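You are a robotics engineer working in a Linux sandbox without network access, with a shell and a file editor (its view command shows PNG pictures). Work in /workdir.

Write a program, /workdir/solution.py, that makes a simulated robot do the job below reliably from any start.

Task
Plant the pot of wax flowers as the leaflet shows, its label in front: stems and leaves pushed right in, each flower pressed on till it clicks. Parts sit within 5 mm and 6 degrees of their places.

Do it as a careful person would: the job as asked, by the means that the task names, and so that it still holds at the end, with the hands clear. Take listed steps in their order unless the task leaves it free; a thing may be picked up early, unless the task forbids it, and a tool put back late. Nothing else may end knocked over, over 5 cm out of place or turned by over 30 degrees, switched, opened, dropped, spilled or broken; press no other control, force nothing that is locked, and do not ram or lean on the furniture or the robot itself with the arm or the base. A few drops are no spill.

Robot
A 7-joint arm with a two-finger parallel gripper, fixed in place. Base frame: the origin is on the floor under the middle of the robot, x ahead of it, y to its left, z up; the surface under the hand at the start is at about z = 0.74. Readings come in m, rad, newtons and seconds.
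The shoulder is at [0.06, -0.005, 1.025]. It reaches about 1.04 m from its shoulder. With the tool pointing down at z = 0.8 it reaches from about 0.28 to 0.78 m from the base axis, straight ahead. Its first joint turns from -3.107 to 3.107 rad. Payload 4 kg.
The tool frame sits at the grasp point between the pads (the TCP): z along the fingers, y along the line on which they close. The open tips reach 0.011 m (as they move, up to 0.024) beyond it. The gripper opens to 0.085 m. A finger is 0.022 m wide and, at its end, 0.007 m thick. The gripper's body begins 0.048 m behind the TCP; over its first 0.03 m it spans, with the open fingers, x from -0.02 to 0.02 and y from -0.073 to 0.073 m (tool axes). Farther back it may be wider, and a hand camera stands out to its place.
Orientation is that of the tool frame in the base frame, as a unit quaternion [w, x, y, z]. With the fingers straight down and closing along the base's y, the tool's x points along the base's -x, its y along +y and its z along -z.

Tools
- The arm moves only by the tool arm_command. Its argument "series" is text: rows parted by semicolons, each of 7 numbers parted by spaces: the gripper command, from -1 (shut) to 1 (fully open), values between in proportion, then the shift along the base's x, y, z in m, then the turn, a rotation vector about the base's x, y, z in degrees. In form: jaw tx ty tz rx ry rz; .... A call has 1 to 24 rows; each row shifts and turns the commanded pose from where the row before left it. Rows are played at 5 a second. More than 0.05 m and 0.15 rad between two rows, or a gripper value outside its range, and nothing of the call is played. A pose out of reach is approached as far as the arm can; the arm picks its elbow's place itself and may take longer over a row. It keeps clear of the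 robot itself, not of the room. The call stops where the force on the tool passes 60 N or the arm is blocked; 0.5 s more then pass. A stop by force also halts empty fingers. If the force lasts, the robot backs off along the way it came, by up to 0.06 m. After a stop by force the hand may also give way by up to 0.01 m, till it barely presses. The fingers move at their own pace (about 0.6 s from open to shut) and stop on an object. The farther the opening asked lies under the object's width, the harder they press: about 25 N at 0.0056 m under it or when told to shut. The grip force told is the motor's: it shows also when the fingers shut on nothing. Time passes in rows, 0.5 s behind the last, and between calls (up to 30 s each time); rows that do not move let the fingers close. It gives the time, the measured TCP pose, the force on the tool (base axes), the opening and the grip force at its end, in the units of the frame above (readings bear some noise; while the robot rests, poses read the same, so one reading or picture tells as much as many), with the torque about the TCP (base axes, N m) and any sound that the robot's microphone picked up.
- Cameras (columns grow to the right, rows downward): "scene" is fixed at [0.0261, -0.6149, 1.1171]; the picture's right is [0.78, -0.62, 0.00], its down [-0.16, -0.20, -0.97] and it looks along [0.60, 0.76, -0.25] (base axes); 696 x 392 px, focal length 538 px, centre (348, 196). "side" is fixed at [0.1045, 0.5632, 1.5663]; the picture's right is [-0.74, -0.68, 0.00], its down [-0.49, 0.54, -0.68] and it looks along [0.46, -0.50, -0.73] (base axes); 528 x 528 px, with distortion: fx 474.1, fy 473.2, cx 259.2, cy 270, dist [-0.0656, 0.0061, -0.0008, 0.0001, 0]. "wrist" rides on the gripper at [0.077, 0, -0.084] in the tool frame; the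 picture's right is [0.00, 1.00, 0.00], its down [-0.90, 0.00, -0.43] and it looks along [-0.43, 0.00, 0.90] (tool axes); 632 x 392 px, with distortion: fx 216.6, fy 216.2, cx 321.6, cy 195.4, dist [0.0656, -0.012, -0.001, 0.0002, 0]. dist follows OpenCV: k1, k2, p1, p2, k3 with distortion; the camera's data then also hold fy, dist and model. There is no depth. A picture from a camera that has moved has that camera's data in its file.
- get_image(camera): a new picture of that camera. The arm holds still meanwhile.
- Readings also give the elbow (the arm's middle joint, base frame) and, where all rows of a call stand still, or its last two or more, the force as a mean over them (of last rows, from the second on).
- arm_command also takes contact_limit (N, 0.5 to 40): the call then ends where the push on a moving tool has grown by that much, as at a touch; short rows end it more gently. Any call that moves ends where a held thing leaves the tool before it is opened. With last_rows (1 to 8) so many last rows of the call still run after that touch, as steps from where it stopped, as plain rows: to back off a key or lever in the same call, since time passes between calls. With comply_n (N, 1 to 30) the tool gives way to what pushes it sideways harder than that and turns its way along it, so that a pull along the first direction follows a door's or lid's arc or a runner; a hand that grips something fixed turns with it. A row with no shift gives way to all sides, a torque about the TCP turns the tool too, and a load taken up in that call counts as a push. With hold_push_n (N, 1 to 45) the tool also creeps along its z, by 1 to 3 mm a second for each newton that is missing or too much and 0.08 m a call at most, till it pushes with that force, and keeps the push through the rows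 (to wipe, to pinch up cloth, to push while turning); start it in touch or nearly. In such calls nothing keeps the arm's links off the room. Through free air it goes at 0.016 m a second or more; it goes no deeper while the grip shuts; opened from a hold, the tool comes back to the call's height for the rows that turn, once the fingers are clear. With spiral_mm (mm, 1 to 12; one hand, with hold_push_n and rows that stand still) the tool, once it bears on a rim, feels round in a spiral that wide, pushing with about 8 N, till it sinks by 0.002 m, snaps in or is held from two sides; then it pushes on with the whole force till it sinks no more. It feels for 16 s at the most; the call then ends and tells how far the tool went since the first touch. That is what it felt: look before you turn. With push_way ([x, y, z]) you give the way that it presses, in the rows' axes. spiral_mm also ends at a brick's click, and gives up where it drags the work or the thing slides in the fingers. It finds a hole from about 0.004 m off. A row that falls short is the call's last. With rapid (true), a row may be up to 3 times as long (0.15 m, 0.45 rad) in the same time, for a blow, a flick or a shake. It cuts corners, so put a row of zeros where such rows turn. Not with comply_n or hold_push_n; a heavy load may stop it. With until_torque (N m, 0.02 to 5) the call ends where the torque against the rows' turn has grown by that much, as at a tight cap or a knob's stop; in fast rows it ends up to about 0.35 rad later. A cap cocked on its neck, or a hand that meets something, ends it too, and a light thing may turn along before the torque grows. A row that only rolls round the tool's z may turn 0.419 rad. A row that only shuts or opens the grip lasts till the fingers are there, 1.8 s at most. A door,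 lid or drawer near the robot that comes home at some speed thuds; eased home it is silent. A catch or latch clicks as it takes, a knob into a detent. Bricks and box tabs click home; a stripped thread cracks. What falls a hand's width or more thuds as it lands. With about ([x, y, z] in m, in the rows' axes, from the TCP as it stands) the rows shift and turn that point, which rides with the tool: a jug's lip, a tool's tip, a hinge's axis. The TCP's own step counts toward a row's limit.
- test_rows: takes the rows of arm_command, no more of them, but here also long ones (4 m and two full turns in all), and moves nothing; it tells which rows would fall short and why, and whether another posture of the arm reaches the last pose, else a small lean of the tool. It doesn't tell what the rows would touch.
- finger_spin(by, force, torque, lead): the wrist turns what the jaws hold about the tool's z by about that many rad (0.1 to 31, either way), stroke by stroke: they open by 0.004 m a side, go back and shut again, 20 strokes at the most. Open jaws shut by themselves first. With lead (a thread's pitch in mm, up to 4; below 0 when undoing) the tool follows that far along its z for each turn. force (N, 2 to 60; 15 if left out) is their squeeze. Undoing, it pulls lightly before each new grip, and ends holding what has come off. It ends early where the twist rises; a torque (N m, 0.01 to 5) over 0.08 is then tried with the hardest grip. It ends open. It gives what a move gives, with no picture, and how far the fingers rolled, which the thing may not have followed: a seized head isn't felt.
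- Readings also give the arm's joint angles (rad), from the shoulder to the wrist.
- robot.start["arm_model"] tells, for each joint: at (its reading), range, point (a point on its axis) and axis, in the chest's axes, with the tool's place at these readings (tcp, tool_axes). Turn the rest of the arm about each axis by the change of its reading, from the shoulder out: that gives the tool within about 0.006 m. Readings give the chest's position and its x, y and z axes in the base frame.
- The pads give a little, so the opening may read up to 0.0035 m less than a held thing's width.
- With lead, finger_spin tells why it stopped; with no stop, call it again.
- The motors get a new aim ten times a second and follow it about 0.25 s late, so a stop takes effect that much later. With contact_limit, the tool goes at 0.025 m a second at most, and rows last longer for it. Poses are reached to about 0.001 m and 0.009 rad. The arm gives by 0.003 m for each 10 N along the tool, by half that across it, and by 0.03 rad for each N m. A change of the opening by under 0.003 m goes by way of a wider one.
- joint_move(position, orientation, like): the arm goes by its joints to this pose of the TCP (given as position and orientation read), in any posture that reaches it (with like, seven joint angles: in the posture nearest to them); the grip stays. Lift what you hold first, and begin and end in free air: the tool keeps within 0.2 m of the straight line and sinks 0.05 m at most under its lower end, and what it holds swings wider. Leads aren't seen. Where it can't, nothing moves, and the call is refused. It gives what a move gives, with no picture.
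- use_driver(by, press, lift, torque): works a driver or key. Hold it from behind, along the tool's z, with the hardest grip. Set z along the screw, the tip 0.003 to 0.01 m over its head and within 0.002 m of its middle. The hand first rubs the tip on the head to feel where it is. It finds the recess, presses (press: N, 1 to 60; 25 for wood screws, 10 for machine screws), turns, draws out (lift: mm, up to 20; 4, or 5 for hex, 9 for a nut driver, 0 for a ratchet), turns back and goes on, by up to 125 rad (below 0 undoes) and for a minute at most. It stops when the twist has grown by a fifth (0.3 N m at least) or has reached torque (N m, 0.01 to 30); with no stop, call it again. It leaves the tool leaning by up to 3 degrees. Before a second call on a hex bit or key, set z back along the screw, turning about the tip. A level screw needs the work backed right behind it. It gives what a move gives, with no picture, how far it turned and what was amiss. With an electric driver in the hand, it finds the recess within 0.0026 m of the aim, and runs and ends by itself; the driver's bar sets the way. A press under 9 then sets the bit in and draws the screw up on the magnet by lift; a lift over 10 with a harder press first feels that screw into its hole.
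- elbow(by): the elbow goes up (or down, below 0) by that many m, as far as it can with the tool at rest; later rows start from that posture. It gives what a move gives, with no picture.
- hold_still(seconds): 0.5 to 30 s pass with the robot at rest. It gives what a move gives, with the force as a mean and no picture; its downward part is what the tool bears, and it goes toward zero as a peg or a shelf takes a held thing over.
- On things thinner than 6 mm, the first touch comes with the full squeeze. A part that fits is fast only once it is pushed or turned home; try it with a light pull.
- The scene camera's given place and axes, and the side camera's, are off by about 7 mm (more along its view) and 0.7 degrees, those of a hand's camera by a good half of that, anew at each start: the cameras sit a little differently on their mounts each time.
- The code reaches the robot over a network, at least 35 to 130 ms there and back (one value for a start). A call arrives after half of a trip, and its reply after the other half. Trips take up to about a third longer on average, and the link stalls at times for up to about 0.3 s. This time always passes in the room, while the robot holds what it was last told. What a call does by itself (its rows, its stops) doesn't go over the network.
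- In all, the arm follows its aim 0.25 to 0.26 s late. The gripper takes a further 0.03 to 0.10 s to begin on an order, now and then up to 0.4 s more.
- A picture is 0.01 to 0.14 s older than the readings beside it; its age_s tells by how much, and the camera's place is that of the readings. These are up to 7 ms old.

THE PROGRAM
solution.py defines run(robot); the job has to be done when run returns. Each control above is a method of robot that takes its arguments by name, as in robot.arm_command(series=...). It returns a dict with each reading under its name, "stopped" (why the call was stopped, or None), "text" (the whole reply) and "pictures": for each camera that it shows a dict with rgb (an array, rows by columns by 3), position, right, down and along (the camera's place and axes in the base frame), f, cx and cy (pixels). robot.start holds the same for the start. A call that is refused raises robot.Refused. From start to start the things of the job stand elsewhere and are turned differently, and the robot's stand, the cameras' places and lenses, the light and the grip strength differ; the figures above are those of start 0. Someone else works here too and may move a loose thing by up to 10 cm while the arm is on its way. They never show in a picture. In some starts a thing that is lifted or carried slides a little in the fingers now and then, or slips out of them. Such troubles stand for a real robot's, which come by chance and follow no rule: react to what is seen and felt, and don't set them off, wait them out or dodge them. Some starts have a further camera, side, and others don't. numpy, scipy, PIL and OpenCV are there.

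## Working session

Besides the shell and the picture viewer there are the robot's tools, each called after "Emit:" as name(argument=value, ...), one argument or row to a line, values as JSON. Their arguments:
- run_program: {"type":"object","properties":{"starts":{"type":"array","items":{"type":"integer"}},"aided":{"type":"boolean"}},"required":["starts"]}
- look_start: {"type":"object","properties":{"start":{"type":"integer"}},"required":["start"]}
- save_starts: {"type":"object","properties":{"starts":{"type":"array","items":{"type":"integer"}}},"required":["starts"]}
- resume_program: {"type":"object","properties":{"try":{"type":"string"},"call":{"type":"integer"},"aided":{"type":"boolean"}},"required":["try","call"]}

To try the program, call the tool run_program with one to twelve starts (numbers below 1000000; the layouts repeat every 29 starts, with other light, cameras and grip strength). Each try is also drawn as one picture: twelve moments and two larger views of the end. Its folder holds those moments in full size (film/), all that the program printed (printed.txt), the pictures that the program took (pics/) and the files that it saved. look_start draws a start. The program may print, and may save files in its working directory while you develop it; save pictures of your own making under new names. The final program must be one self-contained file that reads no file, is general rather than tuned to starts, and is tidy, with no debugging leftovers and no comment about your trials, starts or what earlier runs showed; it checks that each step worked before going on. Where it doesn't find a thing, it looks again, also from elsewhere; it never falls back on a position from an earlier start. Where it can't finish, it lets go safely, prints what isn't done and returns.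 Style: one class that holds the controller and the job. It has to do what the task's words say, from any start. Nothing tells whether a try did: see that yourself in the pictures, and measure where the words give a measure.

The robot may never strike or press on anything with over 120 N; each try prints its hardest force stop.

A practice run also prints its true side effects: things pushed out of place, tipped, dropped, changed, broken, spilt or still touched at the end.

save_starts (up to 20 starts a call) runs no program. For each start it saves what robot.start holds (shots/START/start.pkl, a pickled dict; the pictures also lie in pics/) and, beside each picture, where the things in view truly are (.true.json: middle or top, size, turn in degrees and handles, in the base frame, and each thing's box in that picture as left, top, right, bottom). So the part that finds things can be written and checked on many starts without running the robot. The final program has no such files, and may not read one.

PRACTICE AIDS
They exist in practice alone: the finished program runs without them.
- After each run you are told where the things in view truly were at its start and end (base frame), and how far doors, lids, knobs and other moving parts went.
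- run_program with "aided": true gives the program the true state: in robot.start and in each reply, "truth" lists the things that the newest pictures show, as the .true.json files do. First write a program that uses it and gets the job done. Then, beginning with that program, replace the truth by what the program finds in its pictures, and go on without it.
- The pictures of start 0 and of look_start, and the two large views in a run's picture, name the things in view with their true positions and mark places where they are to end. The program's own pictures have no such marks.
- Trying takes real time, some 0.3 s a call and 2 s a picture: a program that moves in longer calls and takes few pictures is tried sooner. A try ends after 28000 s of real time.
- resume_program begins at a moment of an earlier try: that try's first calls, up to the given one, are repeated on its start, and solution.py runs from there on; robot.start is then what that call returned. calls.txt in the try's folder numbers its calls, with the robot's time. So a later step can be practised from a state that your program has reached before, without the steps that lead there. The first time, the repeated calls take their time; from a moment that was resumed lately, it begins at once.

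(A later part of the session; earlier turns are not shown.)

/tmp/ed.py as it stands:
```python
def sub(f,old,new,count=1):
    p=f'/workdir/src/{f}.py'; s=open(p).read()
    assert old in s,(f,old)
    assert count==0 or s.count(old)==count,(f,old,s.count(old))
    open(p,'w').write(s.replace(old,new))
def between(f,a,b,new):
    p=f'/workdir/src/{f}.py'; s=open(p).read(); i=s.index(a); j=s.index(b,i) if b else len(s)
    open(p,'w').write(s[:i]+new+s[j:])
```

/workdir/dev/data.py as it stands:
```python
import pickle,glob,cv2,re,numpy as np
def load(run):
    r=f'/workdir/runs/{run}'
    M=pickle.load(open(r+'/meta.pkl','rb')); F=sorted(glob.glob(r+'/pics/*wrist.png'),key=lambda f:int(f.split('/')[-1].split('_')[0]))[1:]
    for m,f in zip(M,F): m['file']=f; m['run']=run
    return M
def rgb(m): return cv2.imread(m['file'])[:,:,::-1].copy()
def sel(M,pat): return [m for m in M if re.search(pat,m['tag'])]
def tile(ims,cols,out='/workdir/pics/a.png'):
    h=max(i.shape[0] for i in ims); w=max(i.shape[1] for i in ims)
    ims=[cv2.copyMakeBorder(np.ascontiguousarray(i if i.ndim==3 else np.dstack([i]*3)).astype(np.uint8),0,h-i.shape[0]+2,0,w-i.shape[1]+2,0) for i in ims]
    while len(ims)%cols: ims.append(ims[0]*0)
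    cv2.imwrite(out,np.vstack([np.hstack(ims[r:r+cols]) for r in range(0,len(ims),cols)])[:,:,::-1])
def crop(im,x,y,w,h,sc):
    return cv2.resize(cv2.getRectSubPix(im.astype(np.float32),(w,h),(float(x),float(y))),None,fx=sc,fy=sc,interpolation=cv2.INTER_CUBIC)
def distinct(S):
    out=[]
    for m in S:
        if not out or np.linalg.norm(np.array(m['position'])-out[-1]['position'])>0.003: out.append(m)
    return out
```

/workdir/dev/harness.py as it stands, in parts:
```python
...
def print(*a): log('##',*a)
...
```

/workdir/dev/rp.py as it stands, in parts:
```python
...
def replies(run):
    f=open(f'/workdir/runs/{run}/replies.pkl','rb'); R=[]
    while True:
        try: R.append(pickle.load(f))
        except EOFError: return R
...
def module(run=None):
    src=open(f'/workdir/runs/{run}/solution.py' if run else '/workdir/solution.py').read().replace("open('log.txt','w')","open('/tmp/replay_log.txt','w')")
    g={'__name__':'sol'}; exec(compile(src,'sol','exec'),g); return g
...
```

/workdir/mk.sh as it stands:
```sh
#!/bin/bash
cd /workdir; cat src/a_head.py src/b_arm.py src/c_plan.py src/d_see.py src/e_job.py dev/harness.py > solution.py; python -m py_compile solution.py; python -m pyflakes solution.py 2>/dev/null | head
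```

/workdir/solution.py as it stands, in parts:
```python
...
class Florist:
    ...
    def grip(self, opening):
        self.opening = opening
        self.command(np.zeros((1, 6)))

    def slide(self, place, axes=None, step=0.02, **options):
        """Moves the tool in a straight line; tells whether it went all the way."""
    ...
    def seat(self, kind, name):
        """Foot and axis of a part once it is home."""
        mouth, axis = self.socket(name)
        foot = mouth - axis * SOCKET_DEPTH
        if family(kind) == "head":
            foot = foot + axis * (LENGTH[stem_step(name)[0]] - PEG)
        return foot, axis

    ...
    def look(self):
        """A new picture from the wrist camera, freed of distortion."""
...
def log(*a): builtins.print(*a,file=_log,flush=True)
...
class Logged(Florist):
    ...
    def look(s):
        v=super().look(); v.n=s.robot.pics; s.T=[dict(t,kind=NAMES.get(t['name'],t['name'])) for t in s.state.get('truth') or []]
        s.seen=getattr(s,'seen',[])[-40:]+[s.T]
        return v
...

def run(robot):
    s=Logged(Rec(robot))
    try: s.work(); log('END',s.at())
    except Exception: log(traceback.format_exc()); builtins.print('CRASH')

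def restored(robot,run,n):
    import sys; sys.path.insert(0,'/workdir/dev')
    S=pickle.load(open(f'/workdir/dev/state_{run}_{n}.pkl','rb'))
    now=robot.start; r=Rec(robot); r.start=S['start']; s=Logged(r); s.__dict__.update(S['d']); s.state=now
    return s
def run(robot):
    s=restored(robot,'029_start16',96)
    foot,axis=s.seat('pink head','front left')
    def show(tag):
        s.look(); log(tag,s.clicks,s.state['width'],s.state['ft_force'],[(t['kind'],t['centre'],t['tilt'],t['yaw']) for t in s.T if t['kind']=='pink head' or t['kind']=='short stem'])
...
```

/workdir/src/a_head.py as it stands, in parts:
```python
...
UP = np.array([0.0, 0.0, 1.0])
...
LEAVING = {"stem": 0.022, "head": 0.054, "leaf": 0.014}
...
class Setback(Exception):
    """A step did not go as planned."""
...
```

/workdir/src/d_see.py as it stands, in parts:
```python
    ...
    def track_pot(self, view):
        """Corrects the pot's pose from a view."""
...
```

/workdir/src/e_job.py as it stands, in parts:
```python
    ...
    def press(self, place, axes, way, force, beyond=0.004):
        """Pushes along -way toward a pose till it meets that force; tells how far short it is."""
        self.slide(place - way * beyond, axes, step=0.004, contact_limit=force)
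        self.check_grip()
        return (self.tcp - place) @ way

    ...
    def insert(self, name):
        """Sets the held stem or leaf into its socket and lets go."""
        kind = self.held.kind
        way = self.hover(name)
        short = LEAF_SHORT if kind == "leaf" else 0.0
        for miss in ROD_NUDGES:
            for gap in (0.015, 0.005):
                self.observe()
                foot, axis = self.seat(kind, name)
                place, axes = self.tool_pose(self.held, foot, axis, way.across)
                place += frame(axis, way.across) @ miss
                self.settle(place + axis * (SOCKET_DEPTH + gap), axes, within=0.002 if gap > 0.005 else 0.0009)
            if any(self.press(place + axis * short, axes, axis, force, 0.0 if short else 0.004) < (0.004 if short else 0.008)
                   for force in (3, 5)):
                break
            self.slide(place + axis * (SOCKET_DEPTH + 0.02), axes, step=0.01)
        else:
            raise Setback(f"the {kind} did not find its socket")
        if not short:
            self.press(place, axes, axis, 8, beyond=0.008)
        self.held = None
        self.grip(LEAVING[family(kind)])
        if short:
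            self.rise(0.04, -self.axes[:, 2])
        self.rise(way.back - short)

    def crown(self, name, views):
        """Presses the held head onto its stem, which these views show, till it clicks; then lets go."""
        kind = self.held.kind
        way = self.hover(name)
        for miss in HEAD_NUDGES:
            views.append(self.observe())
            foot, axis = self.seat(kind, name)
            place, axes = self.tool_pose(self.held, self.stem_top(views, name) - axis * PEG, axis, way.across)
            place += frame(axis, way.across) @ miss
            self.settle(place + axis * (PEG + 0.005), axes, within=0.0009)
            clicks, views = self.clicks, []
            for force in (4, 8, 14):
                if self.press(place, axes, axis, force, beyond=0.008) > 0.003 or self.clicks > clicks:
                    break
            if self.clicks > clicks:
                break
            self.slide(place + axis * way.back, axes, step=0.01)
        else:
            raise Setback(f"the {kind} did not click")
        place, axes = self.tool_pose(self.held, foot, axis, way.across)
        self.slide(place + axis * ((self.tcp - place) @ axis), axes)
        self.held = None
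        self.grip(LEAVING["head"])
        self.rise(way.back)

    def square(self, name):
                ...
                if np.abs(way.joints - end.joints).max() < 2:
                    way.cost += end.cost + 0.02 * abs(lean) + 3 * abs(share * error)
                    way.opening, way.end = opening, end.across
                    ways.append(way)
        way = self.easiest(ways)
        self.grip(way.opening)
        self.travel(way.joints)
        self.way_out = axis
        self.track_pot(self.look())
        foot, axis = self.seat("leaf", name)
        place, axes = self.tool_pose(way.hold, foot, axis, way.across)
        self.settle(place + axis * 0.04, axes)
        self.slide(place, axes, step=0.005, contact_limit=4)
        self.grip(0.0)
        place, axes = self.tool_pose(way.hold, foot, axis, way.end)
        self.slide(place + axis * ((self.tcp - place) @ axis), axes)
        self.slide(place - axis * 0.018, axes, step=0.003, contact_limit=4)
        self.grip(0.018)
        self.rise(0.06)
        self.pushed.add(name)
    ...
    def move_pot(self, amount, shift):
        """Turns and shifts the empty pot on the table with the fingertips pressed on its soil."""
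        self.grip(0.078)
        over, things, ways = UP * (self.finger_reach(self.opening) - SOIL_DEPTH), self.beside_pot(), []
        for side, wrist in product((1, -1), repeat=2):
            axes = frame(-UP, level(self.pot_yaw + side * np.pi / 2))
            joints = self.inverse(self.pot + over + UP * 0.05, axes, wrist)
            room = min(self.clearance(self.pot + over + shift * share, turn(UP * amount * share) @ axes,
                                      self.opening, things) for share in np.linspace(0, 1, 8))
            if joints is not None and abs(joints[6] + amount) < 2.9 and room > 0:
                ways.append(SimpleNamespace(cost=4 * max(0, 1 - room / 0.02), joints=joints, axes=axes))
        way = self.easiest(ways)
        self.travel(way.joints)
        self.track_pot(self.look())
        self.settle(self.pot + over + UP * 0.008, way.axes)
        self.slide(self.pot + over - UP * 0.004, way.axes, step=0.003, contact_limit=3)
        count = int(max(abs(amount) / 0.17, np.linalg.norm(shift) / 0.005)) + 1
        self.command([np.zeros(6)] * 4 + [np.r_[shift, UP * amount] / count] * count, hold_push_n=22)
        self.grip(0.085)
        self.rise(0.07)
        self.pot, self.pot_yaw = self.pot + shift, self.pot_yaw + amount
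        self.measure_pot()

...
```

View /workdir/pics/a.png

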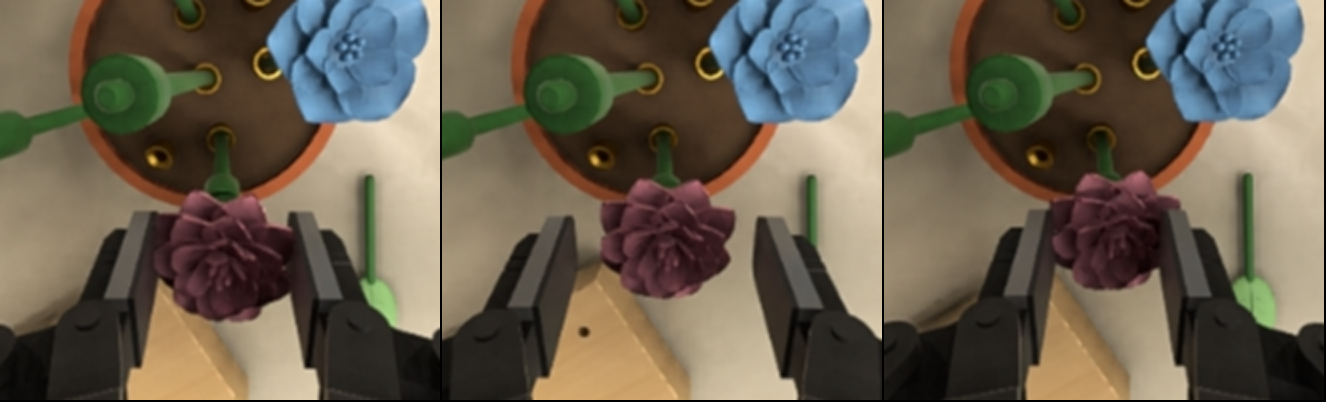

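```bash
cd /workdir; python - <<'E'
s=open('solution.py').read(); i=s.rindex('def run(robot):')
open('solution.py','w').write(s[:i]+'''def run(robot):
    s=restored(robot,'029_start16',96)
    foot,axis=s.seat('pink head','front left')
    def show(tag):
        s.look(); log(tag,s.clicks,s.state['width'],s.state['ft_force'],s.state['wrist_torque'],s.tcp,[(t['centre'],t['tilt'],t['yaw']) for t in s.T if t['kind']=='pink head' or t['kind']=='short stem' and t['centre'][1]>0.15 or 'clay' in t['name']])
    show('seated')
    p,R=s.tcp,s.axes
    s.slide(p-axis*0.01,R,step=0.004,contact_limit=14); show('pressed')
    s.slide(p,R,step=0.004); show('back')
    s.grip(0.054); show('open')
    s.grip(0.0); show('shut')
    for F in (4,8): s.slide(p-axis*0.01,R,step=0.004,contact_limit=F); show('pressed')
    s.grip(0.054); show('open')
''')
E
```

```text
(no output)
```

Emit:
resume_program(
  try="029_start16",
  call=329,
  aided=true,
)

```text
start 16: the program ran to its end; ended at 438 s after 15 calls; force stops 0; side effects: none; picture: runs/031_start16/film.png
truly, at the start (base frame, m): clay flower pot middle [0.625, 0.154, 0.777], turned 14.0 degrees; short stem middle [0.534, 0.389, 0.789], turned -106.0 degrees; short stem middle [0.52, 0.341, 0.789], turned -106.0 degrees; medium stem middle [0.594, 0.398, 0.806], turned -106.0 degrees; medium stem middle [0.581, 0.349, 0.806], turned -106.0 degrees; long stem middle [0.61, 0.446, 0.824], turned -106.0 degrees; leaf pick middle [0.592, -0.057, 0.745], turned -57.0 degrees; leaf pick middle [0.485, 0.184, 0.745], turned -134.0 degrees; pink peony head middle [0.462, 0.037, 0.755], turned -113.0 degrees; blue blossom head middle [0.441, -0.295, 0.752], turned -39.0 degrees; orange succulent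 head middle [0.344, -0.01, 0.755], turned 125.0 degrees; white daisy head middle [0.717, -0.092, 0.75], turned -85.0 degrees; red rose head middle [0.565, -0.189, 0.759], turned 30.0 degrees; stem holder middle [0.56, 0.381, 0.756], turned -106.0 degrees
truly, at the end (base frame, m): clay flower pot middle [0.635, 0.158, 0.777], turned -80.0 degrees; short stem middle [0.617, 0.131, 0.824], turned 163.0 degrees; short stem middle [0.609, 0.176, 0.824], turned -108.0 degrees; medium stem middle [0.666, 0.137, 0.841], turned -110.0 degrees; medium stem middle [0.657, 0.188, 0.841], turned -136.0 degrees; long stem middle [0.637, 0.157, 0.86], turned -116.0 degrees; leaf pick middle [0.592, -0.057, 0.745], turned -57.0 degrees; leaf pick middle [0.485, 0.184, 0.745], turned -134.0 degrees; pink peony head middle [0.598, 0.185, 0.875], turned -80.0 degrees; blue blossom head middle [0.61, 0.119, 0.871], turned -36.0 degrees; orange succulent head middle [0.344, -0.01, 0.755], turned 125.0 degrees; white daisy head middle [0.717, -0.092, 0.75], turned -85.0 degrees; red rose head middle [0.565, -0.189, 0.759], turned 30.0 degrees; stem holder middle [0.56, 0.381, 0.756], turned -106.0 degrees; flower pot leaflet middle [0.869, 0.11, 0.873], turned -90.0 degrees
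```

```bash
cd /workdir; cat runs/031_start16/log.txt | cut -c1-260; python - <<'E'
import cv2,glob,sys
sys.path.insert(0,'dev')
from data import tile,crop
F=sorted(glob.glob('runs/031_start16/pics/*wrist.png'))
tile([crop(cv2.imread(f)[:,:,::-1],320,220,170,170,2).clip(0,255)*1.0 for f in F[:4]],4)
E
```

```text
seated 0 0.0402 [0.4, 0.8, 1.8] [0.03, -0.01, 0.0] [0.5964 0.1864 0.8906] [([0.635, 0.158, 0.777], 0, -80.0), ([0.609, 0.176, 0.824], 16, -108.0), ([0.599, 0.186, 0.875], 14, -80.0)]
pressed 0 0.0402 [-2.2, 2.3, 13.6] [0.05, -0.04, -0.01] [0.5981 0.1879 0.8893] [([0.635, 0.158, 0.777], 0, -80.0), ([0.61, 0.177, 0.824], 16, -108.0), ([0.6, 0.188, 0.874], 16, -80.0)]
back 0 0.0402 [-2.3, 3.2, 13.7] [0.11, -0.04, 0.02] [0.5968 0.1857 0.8895] [([0.635, 0.158, 0.777], 0, -80.0), ([0.609, 0.175, 0.824], 15, -108.0), ([0.599, 0.186, 0.874], 17, -80.0)]
open 0 0.0538 [-0.4, 0.7, -0.8] [0.03, -0.02, -0.02] [0.5965 0.186  0.8902] [([0.635, 0.158, 0.777], 0, -80.0), ([0.609, 0.176, 0.824], 16, -108.0), ([0.598, 0.186, 0.876], 16, -79.0)]
shut 0 0.0414 [-0.3, -0.1, 0.3] [0.0, 0.01, -0.02] [0.5965 0.186  0.8905] [([0.635, 0.158, 0.777], 0, -80.0), ([0.609, 0.176, 0.824], 16, -109.0), ([0.598, 0.186, 0.876], 16, -80.0)]
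   t436 c10 p5 ['heard: snap']
pressed 1 0.0414 [-0.4, 0.3, 0.5] [-0.04, 0.07, -0.04] [0.5967 0.1859 0.8892] [([0.635, 0.158, 0.777], 0, -80.0), ([0.61, 0.176, 0.824], 16, -109.0), ([0.599, 0.186, 0.875], 16, -80.0)]
pressed 1 0.0414 [-1.3, -0.8, 0.7] [-0.09, 0.06, -0.01] [0.5969 0.1859 0.8892] [([0.635, 0.158, 0.777], 0, -80.0), ([0.61, 0.176, 0.824], 16, -109.0), ([0.599, 0.186, 0.875], 16, -80.0)]
open 1 0.0544 [-0.4, 0.2, -0.2] [-0.02, 0.03, 0.02] [0.5979 0.1849 0.8891] [([0.635, 0.158, 0.777], 0, -80.0), ([0.609, 0.176, 0.824], 16, -108.0), ([0.598, 0.185, 0.875], 16, -80.0)]
```

```bash
cd /workdir; python - <<'E'
exec(open('/tmp/ed.py').read())
sub('e_job','''            clicks, views = self.clicks, []
            for force in (4, 8, 14):
                if self.press(place, axes, axis, force, beyond=0.008) > 0.003 or self.clicks > clicks:
                    break
            if self.clicks > clicks:
                break
            self.slide(''','''            if self.snap_on(place, axes, axis):
                break
            views = []
            self.slide(''')
sub('e_job','''    def crown(self''','''    def snap_on(self, place, axes, axis):
        """Presses the held head down; tells whether it clicked. One that sticks on its peg is let go to right itself."""
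        clicks = self.clicks
        for force in (4, 6, 8, 14):
            if self.press(place, axes, axis, force, beyond=0.008) > 0.003 or self.clicks > clicks:
                break
            if force in (6, 8):
                self.grip(LEAVING["head"])
                self.grip(0.0)
        return self.clicks > clicks

    def crown(self''')
E
./mk.sh; cat > dev/sm.sh <<'E'
#!/bin/bash
for d in /workdir/runs/$1_*; do echo "== ${d##*/} presses: $(grep -c '^  press' $d/log.txt)"; grep -E '##|!!|refused|DRIFT|END|Error|found.*False' $d/log.txt | grep -v 'The pot is planted' | cut -c1-130 | uniq | head -${2:-14}; done
E
chmod +x dev/sm.sh
```

```text
(no output)
```

Emit:
run_program(
  starts=[13,1,2,4,5,6],
  aided=true,
)

```text
start 13: the program ran to its end; ended at 935 s after 633 calls; force stops 0; side effects: none; picture: runs/032_start13/film.png
truly, at the start (base frame, m): clay flower pot middle [0.63, 0.233, 0.777], turned 10.0 degrees; short stem middle [0.493, 0.425, 0.789], turned -92.0 degrees; short stem middle [0.491, 0.375, 0.789], turned -92.0 degrees; medium stem middle [0.549, 0.448, 0.806], turned -92.0 degrees; medium stem middle [0.548, 0.398, 0.806], turned -92.0 degrees; long stem middle [0.553, 0.498, 0.824], turned -92.0 degrees; leaf pick middle [0.666, 0.374, 0.745], turned -72.0 degrees; leaf pick middle [0.699, 0.526, 0.745], turned -20.0 degrees; pink peony head middle [0.431, -0.155, 0.755], turned -136.0 degrees; blue blossom head middle [0.56, 0.049, 0.752], turned 160.0 degrees; orange succulent head middle [0.664, -0.019, 0.755], turned 59.0 degrees; white daisy head middle [0.451, 0.207, 0.75], turned -7.0 degrees; red rose head middle [0.575, -0.095, 0.759], turned -45.0 degrees
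truly, at the end (base frame, m): clay flower pot middle [0.64, 0.235, 0.777], turned -71.0 degrees; short stem middle [0.626, 0.206, 0.824], turned 175.0 degrees; short stem middle [0.611, 0.249, 0.824], turned -105.0 degrees; medium stem middle [0.673, 0.218, 0.841], turned -112.0 degrees; medium stem middle [0.657, 0.268, 0.841], turned -127.0 degrees; long stem middle [0.641, 0.234, 0.86], turned -92.0 degrees; leaf pick middle [0.658, 0.183, 0.838], turned -70.0 degrees; leaf pick middle [0.623, 0.287, 0.838], turned 109.0 degrees; pink peony head middle [0.598, 0.256, 0.875], turned -37.0 degrees; blue blossom head middle [0.619, 0.195, 0.872], turned 150.0 degrees; orange succulent head middle [0.665, 0.286, 0.908], turned 57.0 degrees; white daisy head middle [0.689, 0.21, 0.903], turned 74.0 degrees; red rose head middle [0.642, 0.232, 0.951], turned 25.0 degrees; flower pot leaflet middle [0.869, 0.21, 0.873], turned -90.0 degrees; stem holder middle [0.521, 0.424, 0.756], turned -92.0 degrees

start 1: the program ran to its end; ended at 1354 s after 861 calls; force stops 0; side effects: none; picture: runs/032_start1/film.png
truly, at the start (base frame, m): clay flower pot middle [0.496, 0.157, 0.777], turned -93.0 degrees; short stem middle [0.582, 0.345, 0.789], turned -90.0 degrees; short stem middle [0.582, 0.295, 0.789], turned -90.0 degrees; medium stem middle [0.638, 0.37, 0.806], turned -90.0 degrees; medium stem middle [0.638, 0.32, 0.806], turned -90.0 degrees; long stem middle [0.64, 0.421, 0.824], turned -90.0 degrees; leaf pick middle [0.46, 0.378, 0.745], turned -85.0 degrees; leaf pick middle [0.73, 0.244, 0.745], turned 143.0 degrees; pink peony head middle [0.706, 0.134, 0.755], turned 127.0 degrees; blue blossom head middle [0.399,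 -0.046, 0.752], turned -127.0 degrees; orange succulent head middle [0.692, -0.088, 0.755], turned -62.0 degrees; white daisy head middle [0.481, 0.005, 0.75], turned 12.0 degrees; red rose head middle [0.638, -0.179, 0.759], turned -68.0 degrees; stem holder middle [0.61, 0.345, 0.756], turned -90.0 degrees
truly, at the end (base frame, m): clay flower pot middle [0.43, 0.104, 0.777], turned -76.0 degrees; short stem middle [0.413, 0.076, 0.824], turned -115.0 degrees; short stem middle [0.402, 0.121, 0.824], turned -69.0 degrees; medium stem middle [0.461, 0.085, 0.841], turned -108.0 degrees; medium stem middle [0.449, 0.136, 0.841], turned -65.0 degrees; long stem middle [0.431, 0.106, 0.86], turned -150.0 degrees; leaf pick middle [0.417, 0.158, 0.838], turned 104.0 degrees; leaf pick middle [0.442, 0.05, 0.838], turned -77.0 degrees; pink peony head middle [0.39, 0.128, 0.875], turned 158.0 degrees; blue blossom head middle [0.405, 0.065, 0.871], turned -167.0 degrees; orange succulent head middle [0.459, 0.152, 0.908], turned -58.0 degrees; white daisy head middle [0.477, 0.075, 0.903], turned -87.0 degrees; red rose head middle [0.432, 0.109, 0.951], turned 12.0 degrees

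start 2: the program ran to its end; ended at 992 s after 631 calls; force stops 0; side effects: none; picture: runs/032_start2/film.png
truly, at the start (base frame, m): clay flower pot middle [0.671, 0.154, 0.777], turned 6.0 degrees; short stem middle [0.513, 0.374, 0.789], turned -82.0 degrees; short stem middle [0.52, 0.324, 0.789], turned -82.0 degrees; medium stem middle [0.565, 0.407, 0.806], turned -82.0 degrees; medium stem middle [0.572, 0.357, 0.806], turned -82.0 degrees; long stem middle [0.559, 0.457, 0.824], turned -82.0 degrees; leaf pick middle [0.696, 0.353, 0.745], turned 68.0 degrees; leaf pick middle [0.494, 0.012, 0.745], turned -146.0 degrees; pink peony head middle [0.595, -0.004, 0.755], turned 98.0 degrees; blue blossom head middle [0.702, -0.272, 0.752], turned 38.0 degrees; orange succulent head middle [0.591, -0.178, 0.755], turned 28.0 degrees; white daisy head middle [0.682, 0.032, 0.75], turned 106.0 degrees; red rose head middle [0.597, -0.083, 0.759], turned 139.0 degrees; flower pot leaflet middle [0.869, 0.11, 0.873], turned -90.0 degrees; stem holder middle [0.541, 0.378, 0.756], turned -82.0 degrees
truly, at the end (base frame, m): clay flower pot middle [0.68, 0.157, 0.777], turned -79.0 degrees; short stem middle [0.662, 0.131, 0.824], turned -174.0 degrees; short stem middle [0.654, 0.175, 0.824], turned -66.0 degrees; medium stem middle [0.711, 0.137, 0.841], turned -113.0 degrees; medium stem middle [0.701, 0.188, 0.841], turned -112.0 degrees; long stem middle [0.682, 0.159, 0.86], turned -100.0 degrees; leaf pick middle [0.691, 0.103, 0.838], turned -79.0 degrees; leaf pick middle [0.67, 0.212, 0.838], turned -79.0 degrees; pink peony head middle [0.642, 0.183, 0.875], turned 139.0 degrees; blue blossom head middle [0.655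, 0.12, 0.872], turned 110.0 degrees; orange succulent head middle [0.712, 0.205, 0.908], turned 25.0 degrees; white daisy head middle [0.726, 0.127, 0.903], turned -47.0 degrees; red rose head middle [0.683, 0.162, 0.951], turned 120.0 degrees; flower pot leaflet middle [0.869, 0.11, 0.873], turned -90.0 degrees; stem holder middle [0.54, 0.377, 0.756], turned -82.0 degrees

start 4: the program ran to its end; ended at 948 s after 612 calls; force stops 0; side effects: none; picture: runs/032_start4/film.png
truly, at the start (base frame, m): clay flower pot middle [0.6, -0.09, 0.777], turned -90.0 degrees; short stem middle [0.531, 0.177, 0.789], turned -75.0 degrees; short stem middle [0.544, 0.129, 0.789], turned -75.0 degrees; medium stem middle [0.578, 0.216, 0.806], turned -75.0 degrees; medium stem middle [0.591, 0.168, 0.806], turned -75.0 degrees; long stem middle [0.567, 0.265, 0.824], turned -75.0 degrees; leaf pick middle [0.481, -0.1, 0.745], turned 15.0 degrees; leaf pick middle [0.726, 0.172, 0.745], turned -77.0 degrees; pink peony head middle [0.545, -0.521, 0.755], turned 90.0 degrees; blue blossom head middle [0.7, -0.04, 0.752], turned -6.0 degrees; orange succulent head middle [0.572, -0.408, 0.755], turned -15.0 degrees; white daisy head middle [0.588, -0.267, 0.75], turned 61.0 degrees; red rose head middle [0.686, -0.29, 0.759], turned 22.0 degrees; stem holder middle [0.558, 0.185, 0.756], turned -75.0 degrees
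truly, at the end (base frame, m): clay flower pot middle [0.601, -0.09, 0.777], turned -95.0 degrees; short stem middle [0.577, -0.111, 0.824], turned -175.0 degrees; short stem middle [0.581, -0.066, 0.824], turned -64.0 degrees; medium stem middle [0.625, -0.119, 0.841], turned -63.0 degrees; medium stem middle [0.63, -0.066, 0.841], turned -105.0 degrees; long stem middle [0.6, -0.089, 0.86], turned -65.0 degrees; leaf pick middle [0.597, -0.145, 0.838], turned 86.0 degrees; leaf pick middle [0.606, -0.035, 0.838], turned 84.0 degrees; pink peony head middle [0.572, -0.055, 0.875], turned -168.0 degrees; blue blossom head middle [0.567, -0.12, 0.872], turned 5.0 degrees; orange succulent head middle [0.645, -0.054, 0.908], turned -4.0 degrees; white daisy head middle [0.636, -0.133, 0.903], turned 72.0 degrees; red rose head middle [0.598, -0.086, 0.951], turned 11.0 degrees; flower pot leaflet middle [0.867, -0.145, 0.873], turned -90.0 degrees; stem holder middle [0.558, 0.184, 0.756], turned -75.0 degrees

start 5: the program ran to its end; ended at 864 s after 587 calls; force stops 0; side effects: none; picture: runs/032_start5/film.png
truly, at the start (base frame, m): clay flower pot middle [0.624, 0.128, 0.777], turned -68.0 degrees; short stem middle [0.523, 0.395, 0.789], turned -98.0 degrees; short stem middle [0.517, 0.345, 0.789], turned -98.0 degrees; medium stem middle [0.582, 0.412, 0.806], turned -98.0 degrees; medium stem middle [0.575, 0.362, 0.806], turned -98.0 degrees; long stem middle [0.591, 0.462, 0.824], turned -98.0 degrees; leaf pick middle [0.432, 0.21, 0.745], turned -140.0 degrees; leaf pick middle [0.813, 0.368, 0.745], turned -79.0 degrees; pink peony head middle [0.395, -0.15, 0.755], turned -179.0 degrees; blue blossom head middle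 [0.578, -0.241, 0.752], turned 120.0 degrees; orange succulent head middle [0.623, -0.153, 0.755], turned 94.0 degrees; white daisy head middle [0.56, -0.038, 0.75], turned 24.0 degrees; red rose head middle [0.694, -0.06, 0.759], turned 131.0 degrees
truly, at the end (base frame, m): clay flower pot middle [0.626, 0.131, 0.777], turned -73.0 degrees; short stem middle [0.611, 0.102, 0.824], turned -178.0 degrees; short stem middle [0.598, 0.146, 0.824], turned -98.0 degrees; medium stem middle [0.659, 0.113, 0.841], turned 117.0 degrees; medium stem middle [0.643, 0.163, 0.841], turned -130.0 degrees; long stem middle [0.624, 0.132, 0.86], turned -99.0 degrees; leaf pick middle [0.61, 0.184, 0.838], turned -72.0 degrees; leaf pick middle [0.642, 0.078, 0.838], turned 109.0 degrees; pink peony head middle [0.585, 0.153, 0.875], turned -99.0 degrees; blue blossom head middle [0.605, 0.091, 0.872], turned 103.0 degrees; orange succulent head middle [0.653, 0.181, 0.908], turned 94.0 degrees; white daisy head middle [0.675, 0.104, 0.903], turned 175.0 degrees; red rose head middle [0.621, 0.133, 0.951], turned 140.0 degrees; flower pot leaflet middle [0.869, 0.11, 0.873], turned -90.0 degrees; stem holder middle [0.551, 0.391, 0.756], turned -98.0 degrees

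start 6: the program ran to its end; ended at 1011 s after 676 calls; force stops 0; side effects: none; picture: runs/032_start6/film.png
truly, at the start (base frame, m): clay flower pot middle [0.59, -0.115, 0.777], turned 90.0 degrees; short stem middle [0.634, 0.122, 0.789], turned -74.0 degrees; short stem middle [0.647, 0.074, 0.789], turned -74.0 degrees; medium stem middle [0.68, 0.162, 0.806], turned -74.0 degrees; medium stem middle [0.694, 0.114, 0.806], turned -74.0 degrees; long stem middle [0.668, 0.211, 0.824], turned -74.0 degrees; leaf pick middle [0.804, 0.19, 0.745], turned 96.0 degrees; leaf pick middle [0.694, -0.044, 0.745], turned -53.0 degrees; pink peony head middle [0.46, -0.198, 0.755], turned 11.0 degrees; blue blossom head middle [0.505, -0.328, 0.752], turned -135.0 degrees; orange succulent head middle [0.54, -0.238, 0.755], turned -167.0 degrees; white daisy head middle [0.697, -0.383, 0.75], turned -151.0 degrees; red rose head middle [0.458, -0.092, 0.759], turned -170.0 degrees; stem holder middle [0.66, 0.13, 0.756], turned -74.0 degrees
truly, at the end (base frame, m): clay flower pot middle [0.604, -0.119, 0.777], turned -102.0 degrees; short stem middle [0.577, -0.137, 0.824], turned -159.0 degrees; short stem middle [0.586, -0.093, 0.824], turned -53.0 degrees; medium stem middle [0.624, -0.15, 0.841], turned -68.0 degrees; medium stem middle [0.634, -0.099, 0.841], turned -83.0 degrees; long stem middle [0.603, -0.118, 0.86], turned -86.0 degrees; leaf pick middle [0.593, -0.173, 0.838], turned -102.0 degrees; leaf pick middle [0.615, -0.065, 0.838], turned -102.0 degrees; pink peony head middle [0.577, -0.081, 0.875], turned 49.0 degrees; blue blossom head middle [0.564, -0.145, 0.871], turned -151.0 degrees; orange succulent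 head middle [0.65, -0.088, 0.908], turned -178.0 degrees; white daisy head middle [0.634, -0.166, 0.903], turned -161.0 degrees; red rose head middle [0.602, -0.115, 0.951], turned 160.0 degrees; flower pot leaflet middle [0.869, -0.09, 0.873], turned -90.0 degrees; stem holder middle [0.661, 0.13, 0.756], turned -74.0 degrees
```

```bash
cd /workdir; dev/sm.sh 032
```

```text
== 032_start1 presses: 32
## Setback: the pot could not be measured.
    inhand [0.4 0.4 -2.0] tilt 14/15 w 0.0124 TRUE DRIFT [-1.7 -0.1 2.0] -1
    inhand [0.1 0.2 -2.1] tilt 14/15 w 0.0124 TRUE DRIFT [-1.3 -0.1 2.3] -1
    inhand [-0.0 0.5 -0.6] tilt 13/15 w 0.0124 TRUE DRIFT [-1.8 -0.5 1.6] -1
    inhand [-0.3 0.1 -0.7] tilt 13/15 w 0.0124 TRUE DRIFT [-1.9 -0.2 2.2] -2
    inhand [-1.1 -0.1 -0.6] tilt 13/16 w 0.0124 TRUE DRIFT [-1.7 0.3 1.6] -2
    inhand [-0.2 0.3 -0.9] tilt 15/17 w 0.0124 TRUE DRIFT [-2.1 -0.4 2.2] -2
    inhand [-0.5 0.6 -0.1] tilt 14/16 w 0.0124 TRUE DRIFT [-1.8 -0.6 1.5] -2
  !! stop t628 c426 p133 stopped in row 3: the held thing left the tool; the commanded pose is now the measured one
## Setback: the white head is not in the hand.
    white head False [ 0.587 -0.049  0.74 ] !![-0.3 -0.4 0.0] tilt 0/178 yaw -21
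  inspected white head False !![13.5 -31.0 13.2] tilt 29/0 0.14 3 t775 c511 p159
## Setback: the white head was not seen from close by.
END t1354 c861 p255
== 032_start13 presses: 20
END t935 c633 p175
== 032_start2 presses: 18
  refused joint_move it found no way there; nothing moved
END t992 c631 p175
== 032_start4 presses: 19
END t948 c612 p175
== 032_start5 presses: 19
END t864 c587 p168
== 032_start6 presses: 20
END t1011 c676 p188
```

```bash
cd /workdir; grep -n -E '^move pot|pot fit|##|found|^white|inspected white|set down' runs/032_start1/log.txt | cut -c1-120; python - <<'E'
import sys; sys.path.insert(0,'dev')
from rp import replies
last=None
for i,r in enumerate(replies('032_start1')):
    if isinstance(r[2],dict):
        for t in r[2].get('truth') or []:
            if 'clay' in t['name'] and (last is None or max(abs(a-b) for a,b in zip(last,t['centre']))>0.008): print(i,r[0],r[2]['time_s'],t['centre'],t['yaw'],r[2]['position']); last=t['centre']
E
```

```text
5: found 12 True t41 c29 p13 12 views
6:  pot fit [0.5 -0.2 0.3] 179.5 [0.85 0.81 0.83 0.84] [-0.6 -3.9 -1.6 3.5 -0.8 2.8] t66 c37 p17
8:move pot 22 [0.0 -0.0 -0.0] t72 c40 p18
10:  pot fit [-0.1 -0.1 0.2] -0.2 [0.86 0.83 0.82 0.86] [-0.6 -4.0 -1.5 3.7 -0.8 2.8] t107 c57 p23
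12:move pot 7 [-0.0 0.0 -0.0] t112 c60 p24
14:  pot fit [77.1 63.0 0.5] -43.8 [0.06 0.07 0.04 0.05] [-0.1 -4.4 -1.6 3.9 -0.5 2.8] t146 c77 p29
15:## Setback: the pot could not be measured.
18:  pot fit [0.5 0.6 -0.1] -0.5 [0.86 0.84 0.85 0.89] [-0.6 -4.1 -1.3 3.9 -0.7 2.8] t172 c88 p34
20:move pot 19 [-0.0 0.0 0.0] t185 c90 p35
22:  pot fit [-0.1 -0.0 -0.1] 0.0 [0.85 0.84 0.84 0.87] [-0.6 -4.0 -1.3 3.9 -0.8 2.7] t211 c106 p40
182:  inspected white head True [0.1 0.1 0.0] tilt 0/0 0.83 3 t572 c383 p121
184:white head t593 c392 p123 lean 10 at 0.017 skew 0 room 24.7 cost 0.0
215:## Setback: the white head is not in the hand.
220: found 5 True t669 c458 p145 12 views
226:  pot fit [0.4 -0.1 -0.8] 0.1 [0.85 0.74 0.79 0.93] [-0.6 -4.3 -1.7 4.1 -0.4 2.0] t695 c470 p149
227:  inspected white head False [-0.9 0.6 -0.7] tilt 175/178 yaw -33 0.74 3 t720 c481 p152
228:white head t720 c481 p152 lean -150 at 0.017 skew 0 room 21.6 cost 0.0
232:  set down [0.601 0.025 0.762] [ 0.03 -1.   -0.  ] t732 c492 p156
234:  inspected white head False !![13.5 -31.0 13.2] tilt 29/0 0.14 3 t775 c511 p159
235:## Setback: the white head was not seen from close by.
240: found 5 True t816 c541 p171 12 views
246:  pot fit [0.4 -0.1 -0.8] 0.1 [0.84 0.77 0.79 0.91] [-0.6 -4.3 -1.7 4.2 -0.4 1.3] t841 c553 p175
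247:  inspected white head True [-0.5 -0.0 0.0] tilt 0/0 0.82 3 t868 c564 p178
249:white head t884 c571 p180 lean 0 at 0.017 skew 0 room 50.0 cost 0.0
329:  set down [0.632 0.186 0.745] [-0.51 -0.86 -0.  ] t1172 c763 p233
358:## The pot is planted.
0 start 0.0 [0.496, 0.157, 0.777] -93.0 [0.3352, 0.3435, 1.041]
65 arm_command 119.2 [0.427, 0.093, 0.777] -79.0 [0.5037, 0.1556, 0.8302]
67 arm_command 122.0 [0.426, 0.105, 0.777] -94.0 [0.5013, 0.1551, 0.8125]
```

View /workdir/runs/032_start6/film.png

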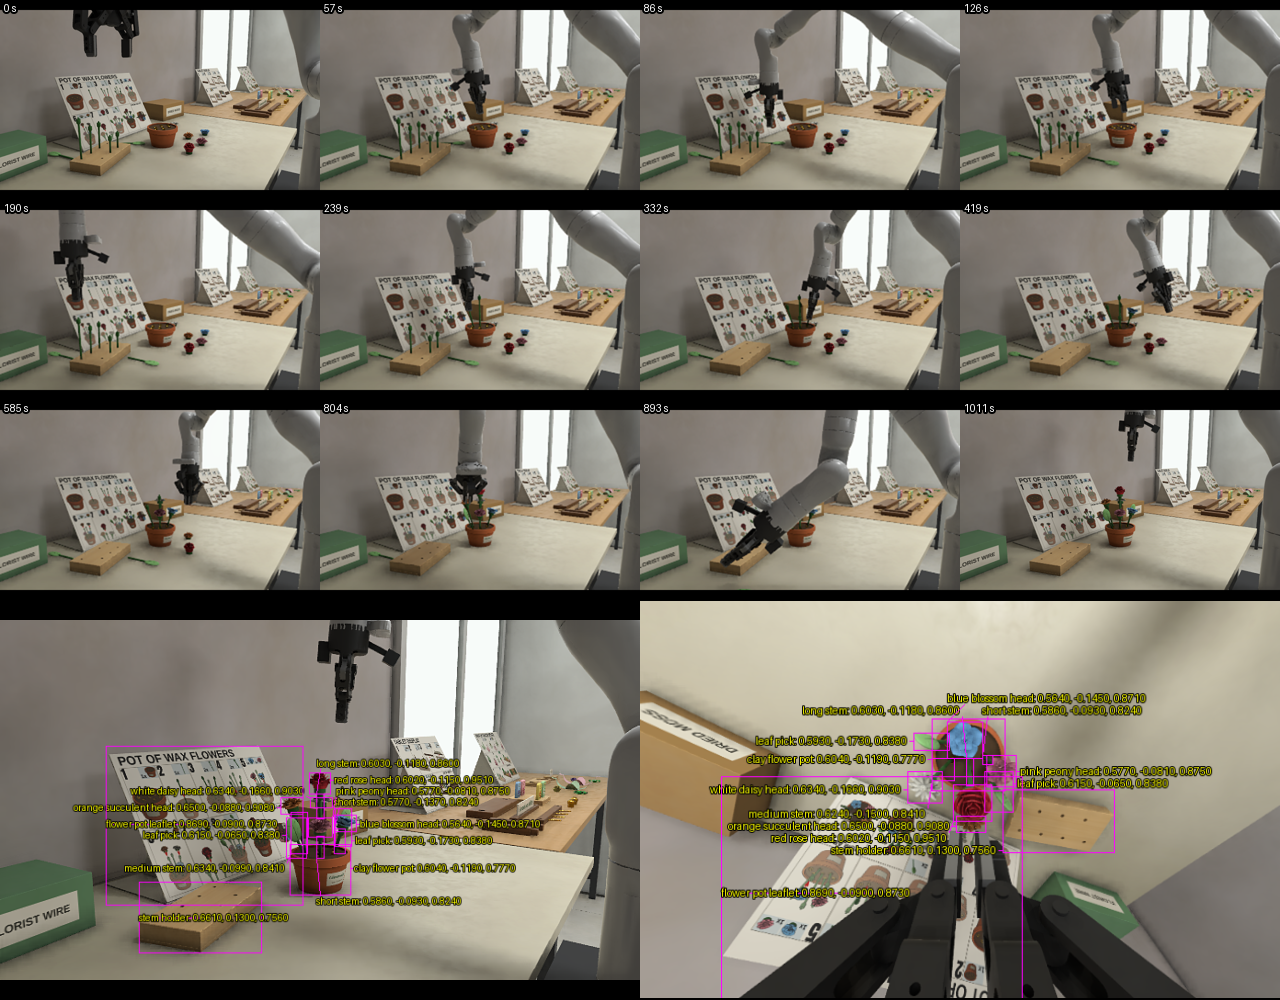

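```bash
cd /workdir; python - <<'E'
import sys,glob; sys.path.insert(0,'dev')
from rp import replies
out=[]
for f in sorted(glob.glob('runs/03*/replies.pkl')+glob.glob('runs/028*/replies.pkl')):
    R=replies(f.split('/')[1])
    for i,r in enumerate(R):
        if 'hold_push_n' in r[1]: out.append('%s%.1f/%.1f'%('S' if R[i-1][2]['stopped'] else '-',(R[i-2][2]['position'][2]-R[i-1][2]['position'][2])*1000,(R[i-1][2]['position'][2]-r[2]['position'][2])*1000))
print(' '.join(out))
exec(open('/tmp/ed.py').read())
sub('e_job','''            if self.press(place, axes, axis, force, beyond=0.008) > 0.003 or self.clicks > clicks:''','''            if abs(self.press(place, axes, axis, force, beyond=0.008)) > 0.003 or self.clicks > clicks:''')
sub('e_job','''        if not short:
            self.press(place, axes, axis, 8, beyond=0.008)
''','''        if short:
            self.track_pot(self.look())
        elif self.press(place, axes, axis, 8, beyond=0.01) < -0.008:
            raise Setback(f"the {kind} did not meet the bottom of its socket")
''')
sub('e_job','''        self.slide(self.pot + over - UP * 0.004, way.axes, step=0.003, contact_limit=3)
''','''        self.track_pot(self.look())
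        if self.slide(self.pot + over - UP * 0.008, way.axes, step=0.003, contact_limit=3):
            raise Setback("the fingers did not meet the soil")
''')
E
./mk.sh
```

```text
S7.2/1.5 S6.8/1.3 S8.6/1.9 S6.9/1.5 S6.7/2.0 S8.3/1.5 S6.2/1.1 S4.5/4.4 S7.1/2.2 S6.2/2.2 S7.7/1.0 S9.3/2.2 S7.1/2.4 S7.4/1.0 S7.8/1.5 S7.2/1.6 S7.1/1.7 S3.9/13.8 S8.0/1.5 S7.9/1.6 S7.3/2.4 S8.1/0.7 S9.0/2.2 S7.3/1.3 S8.2/2.0
```

```bash
cd /workdir && ls && cat mk.sh && cat dev/sm.sh && wc -l src/*.py && ls runs | tail -5
```

```text
__pycache__
dev
mk.sh
mont.py
pics
runs
shots
solution.py
src
start0
tr.py
#!/bin/bash
cd /workdir; cat src/a_head.py src/b_arm.py src/c_plan.py src/d_see.py src/e_job.py dev/harness.py > solution.py; python -m py_compile solution.py; python -m pyflakes solution.py 2>/dev/null | head
#!/bin/bash
for d in /workdir/runs/$1_*; do echo "== ${d##*/} presses: $(grep -c '^  press' $d/log.txt)"; grep -E '##|!!|refused|DRIFT|END|Error|found.*False' $d/log.txt | grep -v 'The pot is planted' | cut -c1-130 | uniq | head -${2:-14}; done
  222 src/a_head.py
  155 src/b_arm.py
  266 src/c_plan.py
  760 src/d_see.py
  378 src/e_job.py
 1781 total
032_start13
032_start2
032_start4
032_start5
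032_start6
```

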